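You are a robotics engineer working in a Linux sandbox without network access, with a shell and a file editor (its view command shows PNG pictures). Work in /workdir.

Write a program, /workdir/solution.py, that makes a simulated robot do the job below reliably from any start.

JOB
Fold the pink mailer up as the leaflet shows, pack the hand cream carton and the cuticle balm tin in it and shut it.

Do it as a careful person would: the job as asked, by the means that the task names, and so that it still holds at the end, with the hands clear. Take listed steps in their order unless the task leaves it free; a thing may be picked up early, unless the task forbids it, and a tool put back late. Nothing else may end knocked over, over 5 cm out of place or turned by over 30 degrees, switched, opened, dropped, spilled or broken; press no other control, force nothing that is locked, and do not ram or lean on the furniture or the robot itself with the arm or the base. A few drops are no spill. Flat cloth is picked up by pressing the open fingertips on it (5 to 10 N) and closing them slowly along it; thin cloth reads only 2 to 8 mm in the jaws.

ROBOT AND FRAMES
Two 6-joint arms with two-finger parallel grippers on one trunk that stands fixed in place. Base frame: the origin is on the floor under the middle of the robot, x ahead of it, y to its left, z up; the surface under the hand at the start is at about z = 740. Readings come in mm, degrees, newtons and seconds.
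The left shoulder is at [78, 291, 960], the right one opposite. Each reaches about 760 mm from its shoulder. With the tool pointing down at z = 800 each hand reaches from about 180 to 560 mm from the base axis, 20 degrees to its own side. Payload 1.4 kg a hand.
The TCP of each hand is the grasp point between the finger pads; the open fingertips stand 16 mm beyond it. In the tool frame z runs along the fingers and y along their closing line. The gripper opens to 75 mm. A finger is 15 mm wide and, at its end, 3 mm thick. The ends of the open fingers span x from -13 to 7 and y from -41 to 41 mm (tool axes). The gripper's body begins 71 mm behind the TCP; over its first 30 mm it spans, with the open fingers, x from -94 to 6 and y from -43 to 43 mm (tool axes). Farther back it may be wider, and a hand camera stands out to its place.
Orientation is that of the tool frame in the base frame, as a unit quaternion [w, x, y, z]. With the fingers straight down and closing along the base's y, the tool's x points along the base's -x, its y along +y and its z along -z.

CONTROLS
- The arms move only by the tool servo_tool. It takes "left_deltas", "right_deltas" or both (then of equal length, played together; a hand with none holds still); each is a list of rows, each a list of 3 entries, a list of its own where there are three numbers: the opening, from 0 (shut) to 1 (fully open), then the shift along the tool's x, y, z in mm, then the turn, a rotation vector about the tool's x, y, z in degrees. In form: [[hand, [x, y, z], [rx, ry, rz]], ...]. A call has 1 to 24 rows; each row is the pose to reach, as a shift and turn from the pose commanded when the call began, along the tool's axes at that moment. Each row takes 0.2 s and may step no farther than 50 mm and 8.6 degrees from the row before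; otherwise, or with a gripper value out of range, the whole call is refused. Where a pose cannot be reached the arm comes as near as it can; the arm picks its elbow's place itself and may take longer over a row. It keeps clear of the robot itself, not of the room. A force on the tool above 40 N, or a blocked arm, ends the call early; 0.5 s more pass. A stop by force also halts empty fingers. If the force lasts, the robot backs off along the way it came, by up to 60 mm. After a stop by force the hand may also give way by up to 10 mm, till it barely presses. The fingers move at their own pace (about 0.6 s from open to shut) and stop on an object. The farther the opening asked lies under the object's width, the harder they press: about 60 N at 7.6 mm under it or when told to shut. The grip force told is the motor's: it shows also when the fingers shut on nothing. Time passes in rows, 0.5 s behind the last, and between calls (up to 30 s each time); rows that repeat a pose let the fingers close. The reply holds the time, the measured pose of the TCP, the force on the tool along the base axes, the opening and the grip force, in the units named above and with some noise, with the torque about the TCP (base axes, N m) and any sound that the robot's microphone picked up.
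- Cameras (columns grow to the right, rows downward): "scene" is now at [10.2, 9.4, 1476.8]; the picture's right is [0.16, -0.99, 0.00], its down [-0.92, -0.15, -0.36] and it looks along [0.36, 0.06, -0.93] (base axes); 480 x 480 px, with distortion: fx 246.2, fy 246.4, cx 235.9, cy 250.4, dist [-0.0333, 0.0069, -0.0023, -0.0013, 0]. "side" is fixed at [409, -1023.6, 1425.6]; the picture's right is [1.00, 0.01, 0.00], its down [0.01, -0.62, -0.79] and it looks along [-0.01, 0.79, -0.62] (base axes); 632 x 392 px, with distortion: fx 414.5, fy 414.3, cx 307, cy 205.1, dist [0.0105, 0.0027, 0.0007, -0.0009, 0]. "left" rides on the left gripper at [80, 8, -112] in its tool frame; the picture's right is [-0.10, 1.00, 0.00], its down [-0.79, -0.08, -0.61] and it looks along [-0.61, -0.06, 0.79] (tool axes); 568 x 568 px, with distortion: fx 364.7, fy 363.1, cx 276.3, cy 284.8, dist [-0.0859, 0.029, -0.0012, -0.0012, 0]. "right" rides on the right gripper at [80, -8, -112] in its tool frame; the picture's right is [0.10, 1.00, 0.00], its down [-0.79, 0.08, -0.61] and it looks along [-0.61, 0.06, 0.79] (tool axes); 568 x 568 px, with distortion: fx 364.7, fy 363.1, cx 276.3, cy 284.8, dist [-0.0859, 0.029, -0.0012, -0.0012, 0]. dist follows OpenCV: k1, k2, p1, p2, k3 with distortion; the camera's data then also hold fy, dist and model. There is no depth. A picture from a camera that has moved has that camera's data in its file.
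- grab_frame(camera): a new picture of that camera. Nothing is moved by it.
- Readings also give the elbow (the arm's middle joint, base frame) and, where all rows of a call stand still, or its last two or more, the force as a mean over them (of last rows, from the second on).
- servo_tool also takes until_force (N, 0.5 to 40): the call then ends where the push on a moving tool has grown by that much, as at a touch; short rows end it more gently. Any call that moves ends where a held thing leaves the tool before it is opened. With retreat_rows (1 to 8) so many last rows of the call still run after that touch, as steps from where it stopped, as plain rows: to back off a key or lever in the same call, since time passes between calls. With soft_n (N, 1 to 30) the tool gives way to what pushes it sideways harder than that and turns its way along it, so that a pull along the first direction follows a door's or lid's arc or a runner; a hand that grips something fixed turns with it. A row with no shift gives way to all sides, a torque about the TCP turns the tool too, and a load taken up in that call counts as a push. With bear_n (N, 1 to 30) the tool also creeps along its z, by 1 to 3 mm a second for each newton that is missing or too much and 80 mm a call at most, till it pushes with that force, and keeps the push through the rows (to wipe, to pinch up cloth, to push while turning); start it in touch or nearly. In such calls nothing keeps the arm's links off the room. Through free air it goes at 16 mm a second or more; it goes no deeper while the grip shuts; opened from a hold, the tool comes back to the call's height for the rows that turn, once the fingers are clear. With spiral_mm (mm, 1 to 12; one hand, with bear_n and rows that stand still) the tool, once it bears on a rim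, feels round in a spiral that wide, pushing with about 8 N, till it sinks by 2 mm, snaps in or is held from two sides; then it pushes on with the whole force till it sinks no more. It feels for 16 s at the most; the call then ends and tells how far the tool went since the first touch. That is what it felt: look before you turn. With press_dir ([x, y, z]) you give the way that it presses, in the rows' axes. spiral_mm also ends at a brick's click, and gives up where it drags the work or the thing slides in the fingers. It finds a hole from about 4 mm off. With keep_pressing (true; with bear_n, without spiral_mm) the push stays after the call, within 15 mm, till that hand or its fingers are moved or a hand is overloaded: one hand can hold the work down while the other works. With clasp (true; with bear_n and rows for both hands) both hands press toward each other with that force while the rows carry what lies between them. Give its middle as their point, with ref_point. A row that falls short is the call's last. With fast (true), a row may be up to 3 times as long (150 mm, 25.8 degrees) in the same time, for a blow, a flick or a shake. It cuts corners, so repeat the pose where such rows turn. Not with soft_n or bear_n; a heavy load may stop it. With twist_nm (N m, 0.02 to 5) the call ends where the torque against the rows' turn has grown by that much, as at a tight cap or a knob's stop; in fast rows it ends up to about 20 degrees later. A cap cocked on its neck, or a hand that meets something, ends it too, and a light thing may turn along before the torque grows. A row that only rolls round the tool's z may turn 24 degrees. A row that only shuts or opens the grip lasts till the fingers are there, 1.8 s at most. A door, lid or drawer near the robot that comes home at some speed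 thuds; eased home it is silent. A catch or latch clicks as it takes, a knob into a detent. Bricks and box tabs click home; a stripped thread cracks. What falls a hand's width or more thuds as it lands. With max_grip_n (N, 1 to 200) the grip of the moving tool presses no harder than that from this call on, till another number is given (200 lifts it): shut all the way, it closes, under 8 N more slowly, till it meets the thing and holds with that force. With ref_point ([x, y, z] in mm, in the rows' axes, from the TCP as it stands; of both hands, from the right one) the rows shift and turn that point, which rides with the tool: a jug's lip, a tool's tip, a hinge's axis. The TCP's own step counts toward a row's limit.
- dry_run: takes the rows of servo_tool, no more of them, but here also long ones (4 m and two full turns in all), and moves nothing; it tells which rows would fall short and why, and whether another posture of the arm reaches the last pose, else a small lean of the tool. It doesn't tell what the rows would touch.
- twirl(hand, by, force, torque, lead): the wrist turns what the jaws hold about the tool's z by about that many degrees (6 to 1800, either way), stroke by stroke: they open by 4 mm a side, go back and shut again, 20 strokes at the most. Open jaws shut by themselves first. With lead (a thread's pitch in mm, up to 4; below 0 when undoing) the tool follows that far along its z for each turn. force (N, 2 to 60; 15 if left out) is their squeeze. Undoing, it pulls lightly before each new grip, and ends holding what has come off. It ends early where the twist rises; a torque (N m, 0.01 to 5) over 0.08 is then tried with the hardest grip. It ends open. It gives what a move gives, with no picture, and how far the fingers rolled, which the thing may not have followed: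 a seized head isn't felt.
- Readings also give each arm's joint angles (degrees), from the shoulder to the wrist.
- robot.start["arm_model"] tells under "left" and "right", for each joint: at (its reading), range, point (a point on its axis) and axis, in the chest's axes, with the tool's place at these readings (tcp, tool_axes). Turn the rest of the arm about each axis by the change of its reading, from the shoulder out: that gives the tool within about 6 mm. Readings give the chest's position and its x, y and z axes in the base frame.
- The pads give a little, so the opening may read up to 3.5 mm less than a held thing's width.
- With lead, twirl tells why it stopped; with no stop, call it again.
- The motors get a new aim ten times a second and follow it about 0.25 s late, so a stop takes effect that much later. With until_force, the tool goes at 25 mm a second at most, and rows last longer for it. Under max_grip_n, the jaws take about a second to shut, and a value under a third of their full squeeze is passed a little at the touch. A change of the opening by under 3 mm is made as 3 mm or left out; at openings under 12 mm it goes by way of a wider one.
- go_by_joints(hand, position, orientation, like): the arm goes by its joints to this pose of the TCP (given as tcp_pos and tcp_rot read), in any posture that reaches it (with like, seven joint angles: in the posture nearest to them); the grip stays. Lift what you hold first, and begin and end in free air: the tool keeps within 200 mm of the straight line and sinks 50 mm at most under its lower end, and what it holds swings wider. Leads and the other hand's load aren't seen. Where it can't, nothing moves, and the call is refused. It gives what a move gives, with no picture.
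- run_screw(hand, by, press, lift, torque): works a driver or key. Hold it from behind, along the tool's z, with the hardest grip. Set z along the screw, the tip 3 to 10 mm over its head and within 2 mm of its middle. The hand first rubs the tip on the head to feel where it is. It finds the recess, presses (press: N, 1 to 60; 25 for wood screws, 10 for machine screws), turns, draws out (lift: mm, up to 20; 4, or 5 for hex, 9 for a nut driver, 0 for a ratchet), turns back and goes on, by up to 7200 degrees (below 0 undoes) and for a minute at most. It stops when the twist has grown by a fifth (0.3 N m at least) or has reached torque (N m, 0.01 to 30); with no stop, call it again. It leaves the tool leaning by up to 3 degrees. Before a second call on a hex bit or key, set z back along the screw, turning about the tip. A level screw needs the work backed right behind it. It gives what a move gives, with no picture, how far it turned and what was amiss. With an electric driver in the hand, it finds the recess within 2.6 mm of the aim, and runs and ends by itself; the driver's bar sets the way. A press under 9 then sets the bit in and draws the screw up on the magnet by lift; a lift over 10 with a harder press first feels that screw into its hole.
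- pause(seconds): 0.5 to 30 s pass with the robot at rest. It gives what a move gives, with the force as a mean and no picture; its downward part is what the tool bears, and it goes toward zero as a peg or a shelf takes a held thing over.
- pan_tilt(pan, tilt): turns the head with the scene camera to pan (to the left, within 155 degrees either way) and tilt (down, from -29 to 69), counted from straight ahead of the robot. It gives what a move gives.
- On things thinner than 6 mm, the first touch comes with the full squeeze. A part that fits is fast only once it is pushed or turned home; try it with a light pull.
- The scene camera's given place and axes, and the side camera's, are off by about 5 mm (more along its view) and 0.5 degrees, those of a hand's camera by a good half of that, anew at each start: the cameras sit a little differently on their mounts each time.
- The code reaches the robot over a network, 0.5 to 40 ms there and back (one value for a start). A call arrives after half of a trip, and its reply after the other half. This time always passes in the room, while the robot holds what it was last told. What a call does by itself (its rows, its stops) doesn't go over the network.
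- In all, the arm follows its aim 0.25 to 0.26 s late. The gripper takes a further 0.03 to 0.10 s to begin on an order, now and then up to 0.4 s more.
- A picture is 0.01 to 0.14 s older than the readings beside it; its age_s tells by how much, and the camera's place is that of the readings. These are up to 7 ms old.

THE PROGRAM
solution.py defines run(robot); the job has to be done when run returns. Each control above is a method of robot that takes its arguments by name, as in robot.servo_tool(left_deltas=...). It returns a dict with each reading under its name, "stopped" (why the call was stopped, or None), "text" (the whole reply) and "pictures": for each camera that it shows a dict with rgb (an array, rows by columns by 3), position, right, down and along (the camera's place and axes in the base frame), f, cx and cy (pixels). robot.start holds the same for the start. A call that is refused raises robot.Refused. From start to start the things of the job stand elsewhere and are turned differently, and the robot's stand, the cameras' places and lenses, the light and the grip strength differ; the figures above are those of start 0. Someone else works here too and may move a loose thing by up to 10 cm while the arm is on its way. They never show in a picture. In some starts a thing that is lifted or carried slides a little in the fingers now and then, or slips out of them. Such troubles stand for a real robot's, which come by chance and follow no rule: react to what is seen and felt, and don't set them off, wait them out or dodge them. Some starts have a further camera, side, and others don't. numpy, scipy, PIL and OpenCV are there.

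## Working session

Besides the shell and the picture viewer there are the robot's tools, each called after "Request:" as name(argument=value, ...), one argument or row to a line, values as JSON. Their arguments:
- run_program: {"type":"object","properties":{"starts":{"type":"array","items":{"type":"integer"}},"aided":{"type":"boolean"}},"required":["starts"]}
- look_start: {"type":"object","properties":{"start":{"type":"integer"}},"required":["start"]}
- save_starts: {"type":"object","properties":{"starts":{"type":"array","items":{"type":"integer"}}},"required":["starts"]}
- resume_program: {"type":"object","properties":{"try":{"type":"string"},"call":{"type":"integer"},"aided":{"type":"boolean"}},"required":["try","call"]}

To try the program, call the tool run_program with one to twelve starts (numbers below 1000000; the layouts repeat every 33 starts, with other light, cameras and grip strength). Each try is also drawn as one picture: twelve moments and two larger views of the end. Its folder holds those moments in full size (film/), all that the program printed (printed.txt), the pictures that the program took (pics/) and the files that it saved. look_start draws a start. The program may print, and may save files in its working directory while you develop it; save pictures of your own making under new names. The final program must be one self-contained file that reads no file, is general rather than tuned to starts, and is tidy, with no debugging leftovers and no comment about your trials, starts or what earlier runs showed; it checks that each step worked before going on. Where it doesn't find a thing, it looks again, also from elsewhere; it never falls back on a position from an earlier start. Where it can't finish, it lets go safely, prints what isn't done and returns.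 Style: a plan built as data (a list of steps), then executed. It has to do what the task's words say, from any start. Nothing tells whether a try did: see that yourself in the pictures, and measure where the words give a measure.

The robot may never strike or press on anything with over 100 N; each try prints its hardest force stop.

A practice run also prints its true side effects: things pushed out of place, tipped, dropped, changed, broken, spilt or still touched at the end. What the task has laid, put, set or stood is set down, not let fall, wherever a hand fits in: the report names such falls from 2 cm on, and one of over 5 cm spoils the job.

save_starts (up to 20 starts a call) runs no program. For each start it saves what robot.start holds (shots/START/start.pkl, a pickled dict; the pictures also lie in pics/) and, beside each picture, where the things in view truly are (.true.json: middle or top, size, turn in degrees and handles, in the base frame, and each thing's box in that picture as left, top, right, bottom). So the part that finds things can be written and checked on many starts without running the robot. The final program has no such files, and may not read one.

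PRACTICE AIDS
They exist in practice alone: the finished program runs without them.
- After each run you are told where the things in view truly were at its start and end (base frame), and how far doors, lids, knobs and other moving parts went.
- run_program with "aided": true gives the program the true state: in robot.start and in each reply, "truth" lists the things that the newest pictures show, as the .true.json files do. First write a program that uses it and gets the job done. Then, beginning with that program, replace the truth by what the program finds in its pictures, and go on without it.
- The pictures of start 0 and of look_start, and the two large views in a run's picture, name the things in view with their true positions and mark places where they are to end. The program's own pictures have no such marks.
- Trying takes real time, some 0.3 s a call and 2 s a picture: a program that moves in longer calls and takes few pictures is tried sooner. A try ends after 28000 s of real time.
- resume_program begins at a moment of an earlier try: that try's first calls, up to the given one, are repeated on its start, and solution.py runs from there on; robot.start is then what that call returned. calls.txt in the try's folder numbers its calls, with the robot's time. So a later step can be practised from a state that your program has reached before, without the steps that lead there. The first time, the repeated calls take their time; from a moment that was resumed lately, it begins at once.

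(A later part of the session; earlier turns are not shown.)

```bash
cd /workdir; cat src/d_mailer.py src/e_vision.py
```

```text
# ========================================================================================================= mailer

CARD = 3.0
WALL, LID, SIDE_WALL, RIDGE, FRONT = 56.5, 109.5, 93.3, 163.1, -56.5
TUCK = 229.2

Panel = namedtuple('Panel', 'parent hinge outward outline')


def arc(u, v, radius, first, last):
    return [(u + radius * cos(a), v + radius * sin(a)) for a in np.linspace(first, last, 4)]


def mirrored(half):
    return half + [(-u, v) for u, v in half[::-1]]


def blank_panels():
    """The panels of the flat blank, each after the one that it hangs on."""
    panels = {
        'floor': Panel(None, None, None, mirrored([(SIDE_WALL, -WALL), (SIDE_WALL, WALL)])),
        'front': Panel('floor', (0, -WALL), (0, -1), mirrored(arc(0, -119, 10, 75, 0) + [(90, -119), (90, -WALL)])),
        'back': Panel('floor', (0, WALL), (0, 1), mirrored([(90, WALL), (90, TUCK - LID)])),
        'lid': Panel('back', (0, TUCK - LID), (0, 1), mirrored([(82, TUCK - LID), (82, TUCK)])),
        'tuck': Panel('lid', (0, TUCK), (0, 1), mirrored([(78, TUCK)] + arc(58, 265, 20, 0, 90)))}
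    ear = [(90, 117), (118, 115.3), (142, 101.7), (142, 63.5), (138.5, 60), (90, 60)]
    wing = [(82, 121.5), (90, 122.5), (100, 126.2), (114.2, 137), (125.7, 151.2), (136, 169.5), (136, 203), (82, 221)]
    for hand, k in SIDE.items():
        for name, parent, outline in (
                ('front ear', 'front', [(u, -v) for u, v in ear]), ('back ear', 'back', ear), ('wing', 'lid', wing),
                ('outer', 'floor', [(SIDE_WALL, -58), (156.3, -58), (156.3, 58), (SIDE_WALL, 58)]),
                ('top', f'{hand} outer', [(156.3, -54), (RIDGE, -54), (RIDGE, 54), (156.3, 54)]),
                ('inner', f'{hand} top', [(RIDGE, -54), (223, -51.5), (223, 51.5), (RIDGE, 54)])):
            panels[f'{hand} {name}'] = Panel(parent, (k * outline[0][0], 0), (k, 0), [(k * u, v) for u, v in outline])
    return {name: panel._replace(outline=np.array(panel.outline, float)) for name, panel in panels.items()}


PANELS = blank_panels()
CREASES = list(PANELS)[1:]
SLOT = {name: 3 + i for i, name in enumerate(CREASES)}      # a state is the floor's x, y and turn, then the creases


def changed(state, angles):
    state = state.copy()
    for name, angle in angles.items():
        state[SLOT[name]] = angle
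    return state


def panel_frames(state):
    """Where each panel is: a frame that takes its points from the flat blank into the room."""
    frames = {'floor': frame_at(state)}
    for name in CREASES:
        panel = PANELS[name]
        parent, hinge = frames[panel.parent], np.array([*panel.hinge, CARD / 2])
        fold = turn([panel.outward[1], -panel.outward[0], 0], state[SLOT[name]])
        frames[name] = Frame(parent.point(*(hinge - fold @ hinge)), parent.axes @ fold)
    return frames


def panel_corners(state, z=CARD / 2):
    return [frame.origin + np.c_[panel.outline, np.full(len(panel.outline), z)] @ frame.axes.T
            for panel, frame in zip(PANELS.values(), panel_frames(state).values())]


def rim_samples():
    """Points along the panels' edges: u, v, the outward normal, the panel, and whether the edge is a cut one."""
    samples = []
    for index, (name, panel) in enumerate(PANELS.items()):
        hinges = [p for p in PANELS.values() if p.parent and (p is panel or p.parent == name)]
        ring = panel.outline if cv2.contourArea(np.float32(panel.outline), True) > 0 else panel.outline[::-1]
        for a, b in zip(ring, np.roll(ring, -1, 0)):
            span, along = length(b - a) - 5, unit(b - a)
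            cut = all(abs(np.dot((a + b) / 2 - p.hinge, p.outward)) > .5 for p in hinges)
            for s in np.linspace(0, span, int(span / 5) + 1) if span >= 1 else []:
                u, v = a + along * (s + 2.5)
                if not (abs(u) > 222 and 14 < abs(v) < 44):     # the tabs
                    samples.append([u, v, along[1], -along[0], index, cut])
    return np.array(samples)


RIM = rim_samples()


def placed(frames, points, index):
    """Points of the flat blank, each on the panel of that index, in the room."""
    axes, origins = np.array([f.axes for f in frames.values()]), np.array([f.origin for f in frames.values()])
    return np.einsum('nij,nj->ni', axes[index], points) + origins[index]


def first_hit(frames, origin, rays, skip):
    """How far along each ray the first panel lies, leaving out the panel of index skip."""
    nearest = np.full(len(rays), np.inf)
    for index, (panel, frame) in enumerate(zip(PANELS.values(), frames.values())):
        start, along = frame.local(origin), rays @ frame.axes
        far = (np.array([[0], [CARD]]) - start[2]) / np.where(np.abs(along[:, 2]) < 1e-9, 1e-9, along[:, 2])
        u, v = ((start[i] + along[:, i] * far)[..., None] for i in (0, 1))
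        (u0, v0), (u1, v1) = panel.outline.T, np.roll(panel.outline, -1, 0).T
        crossings = ((v0 > v) != (v1 > v)) & (u < u0 + (v - v0) * (u1 - u0) / (v1 - v0 + 1e-9))
        hit = (crossings.sum(-1) % 2 == 1) & (far > 0) & (skip != index)
        nearest = np.minimum(nearest, np.where(hit, far, np.inf).min(0))
    return nearest


# ========================================================================================================= vision

CELL, MAP_CORNER, MAP_SIZE = 4.0, np.array([0.0, -900.0]), (250, 450)     # a map of the table; its rows run along x
HAND_SLACK, SCENE_SLACK = np.r_[.7, .7, .7, 1, 1, 1], np.r_[1, 1, 1, .5, .5, .5]


def to_cells(p):
    return ((np.asarray(p)[..., :2] - MAP_CORNER) / CELL)[..., ::-1]


def map_points(z=TABLE):
    x, y = np.indices(MAP_SIZE) * CELL + MAP_CORNER[:, None, None]
    return np.stack([x, y, np.full(MAP_SIZE, z)], -1)


def sample(image, pixels, outside=np.nan):
    x, y = np.float32(pixels[..., 0]), np.float32(pixels[..., 1])
    return cv2.remap(image, x, y, cv2.INTER_LINEAR, borderValue=(outside,) * 4)


def nudged(place, by):
    return place[0] + by[:3], from_rotvec(by[3:] / LEVER) @ place[1]


class View:
    """A picture and its camera's place, which may be off by about `slack`."""

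    def __init__(self, picture, place, slack):
        self.place, self.slack = place, np.array(slack, float)
        self.focal = np.array([picture['f'], picture.get('fy', picture['f'])])
        self.centre, self.dist = np.array([picture['cx'], picture['cy']]), np.array(picture.get('dist', [0.0] * 5))
        self.rgb = cv2.GaussianBlur(np.float32(picture['rgb']), (0, 0), .8)
        red, green, blue = np.moveaxis(self.rgb, -1, 0)
        self.light = (red + green + blue) / 3
        self.lit = self.light > .45 * np.percentile(self.light, 85)      # the hands are dark
        pink = (red + blue - 2 * green) / (3 * self.light + 150)
        self.pink = np.float32((pink - np.clip(np.percentile(pink[self.lit], 15) + .005, -.04, .005)) / .1)
        self.card = np.float32(np.where(self.pink > .5, 1, np.where(self.lit, -1, 0)))
        warmth, verdure = np.log((red + 20) / (blue + 20)), np.log((green + 20) / (red + 20))
        wood = (self.card < 0) & (warmth > np.percentile(warmth[self.card < 0], 93) - .2)
        cool = np.median(warmth[wood]) - warmth
        self.wood = np.float32((self.card < 0) & (np.abs(cool) < .18) & (self.light > .7 * np.median(self.light[wood])))
        self.pale, self.gold = np.clip(cool / .12 - 1, 0, 1) * (self.pink < .5), np.clip(-cool / .15 - 1, 0, 1)
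        self.teal = np.clip((verdure - np.median(verdure[wood]) - .23) / .08, 0, 1)

    def project(self, points, place=None):
        at, look = place or self.place
        seen = (points - at) @ look
        x, y = (seen[..., i] / np.maximum(seen[..., 2], 1e-3) for i in (0, 1))
        k1, k2, p1, p2, k3 = self.dist
        r2 = np.minimum(x * x + y * y, 3.0)
        gain = 1 + r2 * (k1 + r2 * (k2 + r2 * k3))
        return self.centre + self.focal * np.stack([x * gain + 2 * p1 * x * y + p2 * (r2 + 2 * x * x),
                                                    y * gain + 2 * p2 * x * y + p1 * (r2 + 2 * y * y)], -1)

    def rays(self, pixels, place=None):
        matrix = np.array([[self.focal[0], 0, self.centre[0]], [0, self.focal[1], self.centre[1]], [0, 0, 1]])
        flat = cv2.undistortPoints(np.reshape(pixels, (-1, 1, 2)).astype(float), matrix, self.dist).reshape(-1, 2)
        return np.c_[flat, np.ones(len(flat))] @ (place or self.place)[1].T

    def shadow(self, points):
        """The places on the table that these points hide."""
        at = self.place[0]
        return at + (points - at) * ((TABLE - at[2]) / np.minimum(points[:, 2:] - at[2], -20))

    def from_above(self, image, z=TABLE):
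        return sample(image, self.project(map_points(z)), 0)


def outline_map(view, state):
    """The cells of the table's map that the mailer covers in this view."""
    covered = np.zeros(MAP_SIZE, np.float32)
    for corners in panel_corners(state):
        cv2.fillPoly(covered, [np.int32(to_cells(view.shadow(corners)) * 8)], 1, shift=3)
    return covered


def search_mailer(view, state, turns):
    """The pose, anywhere on the table and turned by one of `turns`, that covers the pink in the view best."""
    seen = view.from_above(view.card)
    for tried in (turns, (-3, 0, 3), (-1.5, 0, 1.5)):
        found = []
        for by in tried:
            turned = np.r_[state[:2], state[2] + by, state[3:]]
            covered = outline_map(view, turned)
            x, y, w, h = cv2.boundingRect(np.uint8(covered))
            scores = cv2.matchTemplate(np.pad(seen, 30), covered[y:y + h, x:x + w], cv2.TM_CCORR)
            _, score, _, (column, row) = cv2.minMaxLoc(scores)
            turned[:2] += CELL * np.array([row - 30 - y, column - 30 - x])
            found.append((score / covered.sum(), score, turned))
        share, _, state = max(found, key=lambda f: f[1])
    return state, share


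Rim = namedtuple('Rim', 'points index normal kind pixels weight', defaults=(None, None))
OUTLINE, CUT, SHADE = range(3)      # an edge shows against the table, as a line of bare card, or as a change of shade


def visible_rim(state, view, place, chosen=RIM):
    """The points of the panels' edges that a view should show."""
    frames, index, (at, look) = panel_frames(state), chosen[:, 4].astype(int), place
    points, normal = np.c_[chosen[:, :2], np.full(len(chosen), CARD / 2)], np.c_[chosen[:, 2:4], np.zeros(len(chosen))]
    where = placed(frames, points, index)
    pixels, depth = view.project(where, place), (where - at) @ look[:, 2]
    along, out, up = (view.project(placed(frames, points + d, index), place) - pixels
                      for d in (np.cross(UP, normal), normal, UP * CARD))
    scale = np.linalg.norm(along, axis=1)
    across = np.c_[along[:, 1], -along[:, 0]] / (scale[:, None] + 1e-9)
    across *= np.sign((out * across).sum(1))[:, None]
    band = (up * across).sum(1)
    facing = np.sign(((at - where) * (placed(frames, points + UP, index) - where)).sum(1))
    size = np.array(view.light.shape[::-1])
    keep = (depth > 30) & ((pixels > 4) & (pixels < size - 4)).all(1) & (scale * depth / view.focal[0] > .3)
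    points, index, across, band, facing, cut, where, pixels, depth = (
        a[keep] for a in (points, index, across, band, facing, chosen[:, 5] > 0, where, pixels, depth))
    if not keep.any():
        return Rim(points, index, across, index)
    rays = np.vstack([where - at] + [view.rays(pixels + across * k, place) for k in (2.5, 6)])
    before, *beside = first_hit(frames, at, rays, np.tile(index, 3)).reshape(3, -1)
    behind = np.minimum(*beside)
    kind = np.where(np.isinf(behind), OUTLINE, np.where(cut & (-band * facing > .7), CUT, SHADE))
    points[:, 2] += np.where(kind == CUT, 0, np.where(cut, facing, np.sign(band))) * CARD / 2
    keep = (before > 1 - 1 / depth) & (behind > depth + 8)
    return Rim(points[keep], index[keep], across[keep], kind[keep])


def match_rim(state, view, place, reach, chosen=RIM):
    """The visible rim, with the edges that the picture has within `reach` pixels of it."""
    rim = visible_rim(state, view, place, chosen)
    if not len(rim.index):
        return rim._replace(pixels=rim.normal, weight=np.zeros(0))
    pixels = view.project(placed(panel_frames(state), rim.points, rim.index), place)
    steps = np.arange(-reach - 3, reach + 3.1, .5)
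    lines = pixels[:, None] + rim.normal[:, None] * steps[None, :, None]
    pink, light, card = (sample(image, lines) for image in (view.pink, view.light, view.card))
    outline = (pink[:, 3:-9] - pink[:, 9:-3]) / .35 * (light[:, 9:-3] > .4 * light[:, 3:-9])
    flanks = np.minimum(pink[:, :-12], pink[:, 12:])
    cut = (flanks - pink[:, 6:-6]) / .12 * (flanks > .5)
    shade = np.abs(light[:, 3:-9] - light[:, 9:-3]) / (2 * light[:, 6:-6] + 1) / .025 * (flanks > .5)
    strength = np.nan_to_num(np.choose(rim.kind[:, None], [outline, cut, shade]))
    steps, rows = steps[6:-6], np.arange(len(pixels))
    best = np.clip((strength * (1 - .4 * (steps / reach) ** 2)).argmax(1), 1, len(steps) - 2)
    low, peak, high = (strength[rows, best + k] for k in (-1, 0, 1))
    offset = steps[best] + .5 * np.clip(.5 * (low - high) / np.minimum(low - 2 * peak + high, -1e-6), -1, 1)
    hidden = (np.abs(np.nan_to_num(card[:, reach * 2:-reach * 2])) < .5).mean(1) > .4
    weight = np.where(peak > 1, np.array([1, .7, .25])[rim.kind], np.where(hidden, np.nan, 0))
    return rim._replace(pixels=pixels + rim.normal * offset[:, None], weight=weight)


Fit = namedtuple('Fit', 'state places information matched share')


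def fit_mailer(state, slack, views, reaches=(14, 9, 5, 3, 3)):
    """Move the mailer (each of its numbers by about `slack`) and the cameras till its edges lie on the pictures'."""
    size = len(state)
    first, slack = np.r_[state, np.zeros(6 * len(views))], np.concatenate([slack] + [view.slack for view in views])
    now, free = first.copy(), np.flatnonzero(slack)

    def places(y):
        return [nudged(view.place, by) for view, by in zip(views, y[size:].reshape(-1, 6))]

    def misses(y, rims):
        frames = panel_frames(y)
        return np.concatenate([((view.project(placed(frames, rim.points, rim.index), place) - rim.pixels)
                                * rim.normal).sum(1) for view, place, rim in zip(views, places(y), rims)])

    for reach in reaches:
        rims = [match_rim(now, view, place, max(2, round(reach * view.focal[0] / 365)))
                for view, place in zip(views, places(now))]
        miss, found = misses(now, rims), np.concatenate([rim.weight for rim in rims])
        jac = np.array([(misses(now + .01 * np.eye(len(now))[k], rims) - miss) / .01 for k in free]).T
        step = np.zeros(len(free))
        for _ in range(5):
            weight = np.nan_to_num(found) / (1 + ((miss + jac @ step) * 5 / reach) ** 2) / (reach / 2) ** 2
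            information = jac.T @ (jac * weight[:, None])
            step = -np.linalg.solve(information + np.diag(slack[free] ** -2),
                                    jac.T @ (weight * miss) + (now - first)[free] / slack[free] ** 2)
        now[free] += step
    good = (found > 0) & (np.abs(miss + jac @ step) < 1.5)
    return Fit(now[:size], places(now), information, int(good.sum()), good.sum() / max(1, np.isfinite(found).sum()))


def carried_by(name):
    """The indices of a panel and of all that hang on it."""
    return [list(PANELS).index(name)] + [i for n, p in PANELS.items() if p.parent == name for i in carried_by(n)]


def search_crease(state, views, name, angles):
    """Of these angles of a crease, the one that the views bear out best, with a slight liking for the expected one."""
    chosen, scores = RIM[np.isin(RIM[:, 4], carried_by(name))], []
    seen = [view.from_above(view.card) for view in views]
    for angle in angles:
        tried, score = changed(state, {name: angle}), -abs(angle - state[SLOT[name]]) / 30
        for view, card in zip(views, seen):
            rim = match_rim(tried, view, view.place, 3, chosen)
            score += np.nansum(np.where(rim.weight == 0, -.3, rim.weight)) + (outline_map(view, tried) * card).sum() / 8
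        scores.append(score)
    return angles[int(np.argmax(scores))]


Sighting = namedtuple('Sighting', 'hand posture mount camera information')


def calibrate_arms(arms, sightings, first):
    """Fit both arms' calibrations to sightings of the blank, which lies near the pose `first`; gives its pose."""
    size, pose = len(CAL_MEAN), first.copy()
    for sweep in range(5):
        normal, blank = np.diag(np.r_[CAL_SIGMA, CAL_SIGMA, 20, 20, 5] ** -2), frame_at(pose)
        right = -normal @ np.concatenate([arms[hand].cal - CAL_MEAN for hand in HANDS] + [pose - first])
        for seen in sightings:
            (at, look), change = arms[seen.hand].camera(*seen.posture, seen.mount)
            seen_at, seen_look = blank.point(*seen.camera[0]), blank.axes @ seen.camera[1]
            error = np.r_[at - seen_at, LEVER * to_rotvec(look @ seen_look.T)]
            jac, start = np.zeros((6, len(right))), HANDS.index(seen.hand) * size
            jac[:, start:start + size] = change
            jac[:2, -3:-1] = -np.eye(2)
            jac[:, -1] = -np.radians(np.r_[np.cross(UP, seen_at - blank.origin), 0, 0, LEVER])
            wobble = change[:, :6] * [.1, .05, .05, .1, .15, .15]
            spread = np.linalg.inv(seen.information + 1e-3 * np.eye(6)) + wobble @ wobble.T + .1 * np.eye(6)
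            weight = np.linalg.inv(spread)
            weight /= 1 + (error @ weight @ error / 20 if sweep > 1 else 0)
            normal += jac.T @ weight @ jac
            right -= jac.T @ weight @ error
        step = np.linalg.solve(normal, right)
        for i, hand in enumerate(HANDS):
            arms[hand].cal = arms[hand].cal + step[i * size:(i + 1) * size]
        pose += step[-3:]
    return pose
```

```bash
cd /workdir; cat src/f_things.py src/g_eyes.py src/y_plan.py src/z_dev.py e1.py mk.sh lib.py
```

```text
# ================================================================================================ bench and things

Thing = namedtuple('Thing', 'name outline height width mark u')      # u is where it goes in the box
CARTON = Thing('hand cream carton', np.array(mirrored([(45, -18), (45, 18)])), 20, 36, 'teal', -33)
TIN = Thing('cuticle balm tin', 24.5 * np.array([heading(a)[:2] for a in range(0, 360, 15)]), 18, 49, 'gold', 25)


def search_thing(view, bench, thing, pose, radius, floor=0):
    """The pose within `radius` at which the view shows the thing best, and how well (1 at best)."""
    mark = getattr(view, thing.mark)
    evidence = np.maximum(view.pale, mark)
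    evidence = np.float32(np.where(view.lit, 2 * evidence - 1, mark))
    top, at = TABLE + floor + thing.height, view.place[0]
    for radius, cell, turns in ((radius, 3, range(0, 180, 10)), (9, 1, range(-9, 10))):
        half, margin = int(radius / cell), int(85 / cell)
        x, y = (np.indices((2 * (half + margin) + 1,) * 2) - half - margin) * cell + pose[:2, None, None]
        points = np.stack([x, y, np.full(x.shape, top)], -1)
        pixels, on_bench = view.project(points), bench.room(points[margin:-margin, margin:-margin]) > 0
        seen, marked, found = sample(evidence, pixels, 0), sample(mark, pixels, 0), []
        parallax = (at[:2] - pose[:2]) * thing.height / (at[2] - TABLE - floor)
        for yaw in pose[2] + np.array(turns if thing is CARTON else [0]):
            corners = thing.outline @ turn(UP, yaw)[:2, :2].T
            hull = cv2.convexHull(np.int32((np.r_[corners, corners + parallax][:, ::-1] / cell + margin) * 16))
            inside = cv2.fillConvexPoly(np.zeros((2 * margin + 1,) * 2, np.uint8), hull, 255, cv2.LINE_AA, 4) / 255
            ring = cv2.dilate(inside, cv2.getStructuringElement(cv2.MORPH_ELLIPSE, (18 // cell + 1,) * 2)) - inside
            shape = cv2.matchTemplate(seen, np.float32(inside / inside.sum() - ring / ring.sum()) / 2, cv2.TM_CCORR)
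            colour = cv2.matchTemplate(marked, np.float32(inside / inside.sum()), cv2.TM_CCORR)
            _, score, _, (column, row) = cv2.minMaxLoc(shape * np.clip(colour / .04, 0, 1) * on_bench)
            found.append((score, np.r_[pose[:2] + cell * np.array([row - half, column - half]), yaw]))
        score, pose = max(found, key=lambda f: f[0])
    return pose, score


def read_map(chart, points, outside):
    return sample(chart, to_cells(points).reshape(-1, *np.shape(points)[-2:-1] or [1], 2), outside).squeeze()


class Bench:
    """The bench top as the scene camera shows it: where it ends and where something else stands on it."""

    def __init__(self, view, state):
        card = view.from_above(view.card) > .5
        wood = view.from_above(view.wood) > .5
        _, parts = cv2.connectedComponents(cv2.morphologyEx(np.uint8(wood | card), cv2.MORPH_OPEN, np.ones((5, 5))))
        bare = parts == np.bincount(parts[outline_map(view, state) > 0], minlength=2)[1:].argmax() + 1
        wood = cv2.morphologyEx(np.uint8(bare & wood), cv2.MORPH_OPEN, np.ones((5, 5)))
        top = cv2.fillConvexPoly(np.zeros(MAP_SIZE, np.uint8), cv2.convexHull(cv2.findNonZero(wood)), 1)
        free = cv2.morphologyEx(np.uint8(bare), cv2.MORPH_CLOSE, np.ones((23, 23))) & top
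        taken = cv2.morphologyEx(top & ~free, cv2.MORPH_OPEN, np.ones((13, 13)))
        self.room_map = CELL * cv2.distanceTransform(free, cv2.DIST_L2, 5)
        self.gap_map = CELL * cv2.distanceTransform(1 - taken, cv2.DIST_L2, 5)
        self.edge = MAP_CORNER[0] + CELL * top[:, int(to_cells([0, 0])[0])].argmax()

    def room(self, points):
        """How far these points lie inside the bare part of the top."""
        return read_map(self.room_map, points, 0)

    def gap(self, points):
        """How far these points lie from whatever else stands on the top."""
        return read_map(self.gap_map, points, 999)


# ======================================================================================================== looking

PARKED = {hand: np.array([290, -SIDE[hand] * 520, 975.0]) for hand in HANDS}
MIDDLE = (0, 78, 0)                                 # of the flat blank


def calibration_poses(arm, blank, count):
    """Postures as unlike each other as can be, from which the hand's camera sees the flat blank well."""
    random, found = np.random.default_rng(0), []
    for roll, side, lean, far, *target in random.uniform([-105, -50, -15, 210, -70, 10], [105, 50, 45, 300, 70, 130],
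                                                         (40 * count, 6)):
        target = blank.point(*target, 0)
        out = arm.outward(target)
        tool = turn(out, side) @ arm.radial(target, lean) @ turn(UP, roll)
        sight = tool @ [-.61, 0, .79]
        tip = target - far * sight - tool @ [80, 0, -128]
        if sight[2] < -.55 and (tip + HAND_HULL @ tool.T)[:, 2].min() > TABLE + 70 and clear_of_plate(tip, tool, 25):
            q = arm.solve(tip, tool)
            if q is not None and q[2] > 45 and q[3] < 84 and abs(q[5]) < 112:
                found.append((q, tip, tool))
    joints, chosen = np.array([q for q, _, _ in found]) * [3, 2, 2, 1, 1, .5], [0]
    while len(chosen) < min(count, len(found)):
        chosen.append(int(np.linalg.norm(joints[:, None] - joints[chosen], axis=2).min(1).argmax()))
    return [found[k][1:] for k in sorted(chosen, key=lambda k: found[k][0][5])]


class Job:
    """Takes the pictures, and keeps what they have shown: the bench, the mailer's state and the things' poses."""

    def __init__(self, robot):
        self.bot, self.tries = Bot(robot), Counter()
        self.state = self.scene_place = self.bench = self.lead = self.depth = None
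        self.things, self.moved = {}, set()

    @property
    def box(self):
        return frame_at(self.state)

    def angle(self, name):
        return self.state[SLOT[name]]

    def expect(self, angles):
        """Note where creases should come to rest; the next look seeks them over their whole range."""
        self.state = changed(self.state, angles)
        self.moved |= set(angles)

    def picture(self, camera):
        return self.bot.call('grab_frame', camera=camera)['pictures'][camera]

    def mount(self, hand, picture):
        (tcp, tool), (at, look) = read_pose(self.bot.readings, hand), read_camera(picture)
        return (at - tcp) @ tool, tool.T @ look

    def view(self, camera):
        picture = self.picture(camera)
        if camera == 'scene':
            return View(picture, self.scene_place or read_camera(picture), SCENE_SLACK)
        place = self.bot.arm[camera].camera(*self.bot.posture(camera), self.mount(camera, picture))[0]
        return View(picture, place, HAND_SLACK)

    def park(self, hands=HANDS):
        """Take the hands out to the sides, where they hide nothing from the scene camera."""
        self.bot.move({hand: [self.bot.via(hand, PARKED[hand], self.bot.arm[hand].radial(PARKED[hand], 10), 75)]
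                       for hand in hands}, step=45)

    def find_blank(self):
        view = self.view('scene')
        flat, _ = search_mailer(view, np.r_[420, 0, 0, np.zeros(len(CREASES))], range(0, 360, 6))
        fit = fit_mailer(flat, np.r_[10, 10, 4, np.zeros(len(CREASES))], [view])
        if fit.share < .6:
            raise Trouble('the flat blank is not in sight')
        return fit.state, view

    def sight_blank(self, hand, state, reach):
        """Where the hand's camera is, as the flat blank tells it."""
        picture, blank = self.picture(hand), frame_at(state)
        posture, mount = self.bot.posture(hand), self.mount(hand, picture)
        view = View(picture, self.bot.arm[hand].camera(*posture, mount)[0], np.full(6, reach / 3))
        fit = fit_mailer(state, np.zeros(len(state)), [view], np.geomspace(reach, 3, 6))
        at, look = fit.places[0]
        if fit.share > .6 and fit.matched > 40:
            return Sighting(hand, posture, mount, (blank.local(at), blank.axes.T @ look), fit.information)

    def calibrate(self):
        """Learn where the hands and the cameras truly are, from many views of the flat blank."""
        self.scene_place = None
        self.bot.call('pan_tilt', pan=0, tilt=66)
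        self.park()
        first, _ = self.find_blank()
        state, sightings = first.copy(), []
        for hand in HANDS:
            self.bot.arm[hand].cal = CAL_MEAN.copy()
            for k, (tip, tool) in enumerate(calibration_poses(self.bot.arm[hand], frame_at(first), 14)):
                self.bot.move({hand: [Way(tip, tool, free=True)]}, step=45)
                seen = self.sight_blank(hand, state, 40 if k < 4 else 20)
                if seen:
                    sightings.append(seen)
                    state[:3] = calibrate_arms(self.bot.arm, sightings, first[:3])
            self.park([hand])
        last, view = self.find_blank()
        if length(last[:2] - first[:2]) > 2.5 or abs(wrap(last[2] - first[2])) > 1:
            raise Trouble('the blank has been moved')
        if min(sum(seen.hand == hand for seen in sightings) for hand in HANDS) < 8:
            raise Trouble('too few views show the blank')
        view.slack = np.r_[6, 6, 8, 3, 3, 3]
        self.state, self.scene_place = state, fit_mailer(state, np.zeros(len(state)), [view]).places[0]
        view.place = self.scene_place
        self.bench = Bench(view, state)
        self.depth = max(390, self.bench.edge + 100)
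        self.lead = 'left' if 80 < state[2] % 360 < 260 else 'right'
        self.bot.restart()
        self.find_things([view])

    def find_things(self, views):
        for thing in (CARTON, TIN):
            pose, score = max((search_thing(view, self.bench, thing, np.r_[450, 0, 0], 650) for view in views),
                              key=lambda found: found[1])
            if score > .45:
                self.things[thing.name] = pose

    def lookout(self, hand):
        """Where a hand's camera sees the whole mailer, aslant from its own side."""
        corners = np.vstack(panel_corners(self.state))[:, :2]
        centre = np.r_[(corners.min(0) + corners.max(0)) / 2, TABLE]
        tip = np.array([np.clip(centre[0] - 75, 270, 420), centre[1] - SIDE[hand] * 225, TABLE + 200])
        out = unit((tip - centre) * [1, 1, 0])
        return self.bot.via(hand, tip, tool_axes(-out * sin(28) - UP * cos(28), out), 75)

    def fitted(self, state, views, shift=6):
        slack = np.r_[shift, shift, shift / 3, [10 if name in self.moved else 3 for name in CREASES]]
        fit = fit_mailer(state, slack, views)
        return fit._replace(state=np.r_[fit.state[:3], np.maximum(fit.state[3:], 0)])

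    def look(self):
        """Bring the mailer's state up to date from both hands' cameras and the scene camera."""
        self.bot.move({hand: [self.lookout(hand)] for hand in HANDS}, step=40, grip=200)
        self.interpret([self.view(camera) for camera in (*HANDS, 'scene')])

    def interpret(self, views):
        sought = search_mailer(views[-1], self.state, range(-30, 31, 6))[0]
        fit = max((self.fitted(state, views) for state in (self.state, sought)), key=lambda fit: fit.matched)
        state = fit.state
        for name in (name for name in CREASES if name in self.moved):
            state = changed(state, {name: search_crease(state, views, name, np.arange(0, 121, 5))})
        fit = max(fit, self.fitted(state, views), key=lambda fit: fit.matched)
        if fit.share < .45:
            raise Trouble('the mailer is not seen as expected')
        self.state, self.moved = fit.state, set()

    def refine(self, hand):
        """Check from close by that the mailer lies where it was seen, and take its pose from there."""
        fit = fit_mailer(self.state, np.r_[6, 6, 2, np.where(self.state[3:] > 5, 5, .5)], [self.view(hand)])
        if fit.share < .45:
            raise Trouble('the mailer is not where it was seen')
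        self.state = np.r_[fit.state[:3], self.state[3:]]


# ============================================================================================================ plan

# A step is tried till it is done, at most `tries` times; before each try, the steps that it needs are seen to.
Step = namedtuple('Step', 'name action argument done tries needs', defaults=((),))
EAR_IN, PACK_TILT = 70, 35


def at_least(least):
    return lambda job: all(job.angle(name) >= angle for name, angle in least.items())


def side_locked(job, hand):
    return job.angle(f'{hand} outer') > 80 and job.angle(f'{hand} top') + job.angle(f'{hand} inner') > 165


def build_plan():
    aside = tuple(f'put the {thing.name} aside' for thing in (CARTON, TIN))
    sideways, facing = (*aside, 'lay the blank sideways'), (*aside, 'turn the box to face the robot')
    plan = [Step('find the blank and calibrate', Job.calibrate, (), lambda job: job.bench is not None, 3)]
    plan += [Step(name, put_aside, (thing,), partial(ready, thing=thing), 12) for name, thing in zip(aside, (CARTON, TIN))]
    plan += [
        Step(sideways[-1], drag_blank, (), lambda job: off_pose(job, sideways_pose(job)) < 1, 10, aside),
        Step('lift the front wall', lift_front, (), at_least({'front': 11}), 5, sideways),
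        Step('lift the tuck flap', lift_tuck, (), at_least({'tuck': 11}), 5, aside),
        Step('raise the front and the back wall', raise_walls, (), at_least({'front': 72, 'back': 72}), 4, aside),
        Step(facing[-1], carry_box, (), lambda job: off_pose(job, facing_pose(job)) < 1 + (job.angle('left inner') > 8), 10, aside)]
    plan += [Step(f'lift the {hand} side', lift_side, (hand,), at_least({f'{hand} inner': 11}), 5, facing) for hand in HANDS]
    plan += [Step(f'fold the {hand} ears in', fold_ears, (hand,),
                  at_least({f'{hand} front ear': EAR_IN, f'{hand} back ear': EAR_IN}), 4, facing) for hand in HANDS]
    plan += [Step('set the walls upright', nudge_walls, ('left',),
                  lambda job: min(job.angle('front'), job.angle('back')) > 84 - 8 * job.tries['set the walls upright'], 3, facing)]
    plan += [Step(f'roll the {hand} side in', roll_side, (hand,), partial(side_locked, hand=hand), 4,
                  (*facing, f'fold the {hand} ears in')) for hand in HANDS]
    plan += [Step(f'pack the {thing.name}', pack, (thing,), partial(packed, thing=thing), 6, facing) for thing in (CARTON, TIN)]
    plan += [Step(f'fold the {hand} wing', fold_wing, (hand,), at_least({f'{hand} wing': 86}), 4, facing) for hand in HANDS]
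    plan += [Step('fold the tuck flap', fold_tuck, ('left',), at_least({'tuck': 56}), 4, facing),
             Step('shut the lid', shut_lid, ('left',), at_least({'lid': 84}), 4)]
    return plan


PLAN = build_plan()


def back_off(job):
    """Let go and draw the hands back out of the work."""
    bot = job.bot
    bot.carrying = False
    for hand in HANDS:
        tip, tool = bot.tip(hand)
        width = min(75, bot.opening(hand) + 15) if bot.opening(hand) > 1.5 else 0
        ways = [Way(tip, tool, width, NO_PUSH, 3), Way(tip - 50 * tool[:, 2]),
                bot.via(hand, tip - 50 * tool[:, 2] + 80 * UP, tool)]
        for way in ways if tip[2] < TABLE + 185 else []:
            with suppress(Trouble):
                bot.move({hand: [way]}, step=20)


def attempt(job, step):
    job.tries[step.name] += 1
    try:
        step.action(job, *step.argument)
    except Trouble as trouble:
        print(f'{step.name}: {trouble}')
        back_off(job)
    if job.bench is not None:
        job.look()


def achieve(job, step):
    while not step.done(job):
        if job.tries[step.name] >= step.tries:
            raise Trouble(f'could not {step.name}')
        for need in (other for other in PLAN if other.name in step.needs):
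            achieve(job, need)
        attempt(job, step)


def run(robot):
    job, undone = Job(robot), list(PLAN)
    try:
        while undone:
            achieve(job, undone[0])
            undone.pop(0)
    except Trouble as trouble:
        print(f'Stopped: {trouble}. Not done: {"; ".join(step.name for step in undone)}.')
        back_off(job)
    with suppress(Trouble):
        job.park()
# ---- dev hooks
import pickle,os,time,traceback,sys
np.set_printoptions(precision=1,suppress=True,linewidth=200)
FAKE=globals().get('FAKE',False)
class D: calls=0; T={}; fresh={}; bot=None; pics=[]; n=0; off=np.zeros(3); out=None
def log(*a):
    if FAKE: print(D.calls,*a); return
    D.out=D.out or open('log.txt','w'); print(D.calls,*a,file=D.out,flush=True)
_call=Bot.call
def call(self,control,**kw):
    r=_call(self,control,**kw); D.calls+=1
    for t in r.get('truth',[]) if control=='grab_frame' else []: D.T[t['name']]=t; D.fresh[t['name']]=D.calls
    odd=[l for l in r['text'].split('\n') if l and not l.startswith(('t:','left_','right_','chest','head','left joints','right joints','stops so','picture','left camera','right camera'))]
    if control!='grab_frame' and (odd or r['stopped']): log('  !!',[o[:170] for o in odd])
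    return r
Bot.call=call
def zipped(p):
    p=dict(p); p['rgb']=cv2.imencode('.png',p['rgb'])[1]; return p
_vinit=View.__init__
def vinit(self,picture,place,slack): _vinit(self,picture,place,slack); self.picture=picture
View.__init__=vinit
def keep(tag,views,**extra):
    if FAKE: return
    pickle.dump(dict(views=[(zipped(v.picture),v.place,v.slack) for v in views],T=dict(D.T),fresh=dict(D.fresh),calls=D.calls,off=D.off,**extra),open(f'k{D.calls:04d}_{tag}.pkl','wb'))
def true_pose_now(): m=D.T['pink mailer']; return np.array([*m['centre'][:2],m['yaw']])
_sb=Eyes.sight_blank; S=[]
def sb(self,hand,state,reach):
    s=_sb(self,hand,state,reach)
    if s:
        at,look=self.bot.arm[hand].camera(*s.posture,s.mount)[0]; b=frame_at(state); S.append(s)
        log(hand,s.posture[0].round(),'pred err',at-b.point(*s.camera[0]),np.degrees(to_rotvec(look@(b.axes@s.camera[1]).T)))
    else: log(hand,'MISSED')
    return s
Eyes.sight_blank=sb
def run(robot):
    bot=Bot(robot); eyes=Eyes(bot); eyes.calibrate(); v=eyes.view('scene'); d=eyes.state[:3]-true_pose_now(); d[2]=wrap(d[2]); D.off=d
    log('offset',d,'scene shift',eyes.scene_place[0]-read_camera(v.picture)[0]); print('offset',d,len(S),bot.readings['t'])
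    keep('scene',[v],state=eyes.state,S=[tuple(s) for s in S],cal={h:bot.arm[h].cal for h in HANDS})
    for hand,name in zip(HANDS,('hand cream carton','cuticle balm tin')):
        t=D.T[name]; p=np.array([*t['centre'][:2],TABLE]); arm=bot.arm[hand]
        for back,up in ((90,120),(15,45)):
            tip=p-arm.outward(p)*min(back,max(0,arm.reach(p)-240))+UP*up
            bot.move({hand:[bot.via(hand,tip,arm.radial(tip,5 if back>50 else 25))]},step=45); keep(hand,[eyes.view(hand)],name=name)
        eyes.park([hand])
#!/bin/bash
# mk.sh [experiment.py]  -> solution.py (no argument: the final program)
cd /workdir; if [ -z "$1" ]; then cat src/[a-y]_*.py > solution.py; else cat src/[a-z]_*.py "$@" > solution.py; fi; python3 -c "import ast;ast.parse(open('solution.py').read())"
import glob,json,pickle,time,sys,os
from PIL import Image,ImageDraw
for _f in sorted(glob.glob('/workdir/src/[a-y]_*.py')): exec(compile(open(_f).read(),_f,'exec'))
np.set_printoptions(precision=1,suppress=True,linewidth=170)
def truth(s):
    T={}
    for f in glob.glob(f'/workdir/shots/{s}/pics/*.true.json'):
        for t in json.load(open(f))['things']: T[t['name']]=t
    return T
def start(s): return pickle.load(open(f'/workdir/shots/{s}/start.pkl','rb'))
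def true_pose(s): m=truth(s)['pink mailer']; return np.array([*m['centre'][:2],m['yaw']])
def sheet(ims,cols,path='v.png'):
    ims=[Image.fromarray(np.uint8(np.clip(i,0,255))) if isinstance(i,np.ndarray) else i for i in ims]; w=max(i.width for i in ims); h=max(i.height for i in ims)
    S=Image.new('RGB',(w*cols,h*((len(ims)+cols-1)//cols)))
    for k,i in enumerate(ims): S.paste(i,(k%cols*w,k//cols*h))
    S.save(path)
def kept(path):
    k=pickle.load(open(path,'rb')); V=[]
    for p,place,slack in k['views']: p=dict(p); p['rgb']=cv2.imdecode(p['rgb'],1); v=View(p,place,slack); v.picture=p; V.append(v)
    k['views']=V; return k
```

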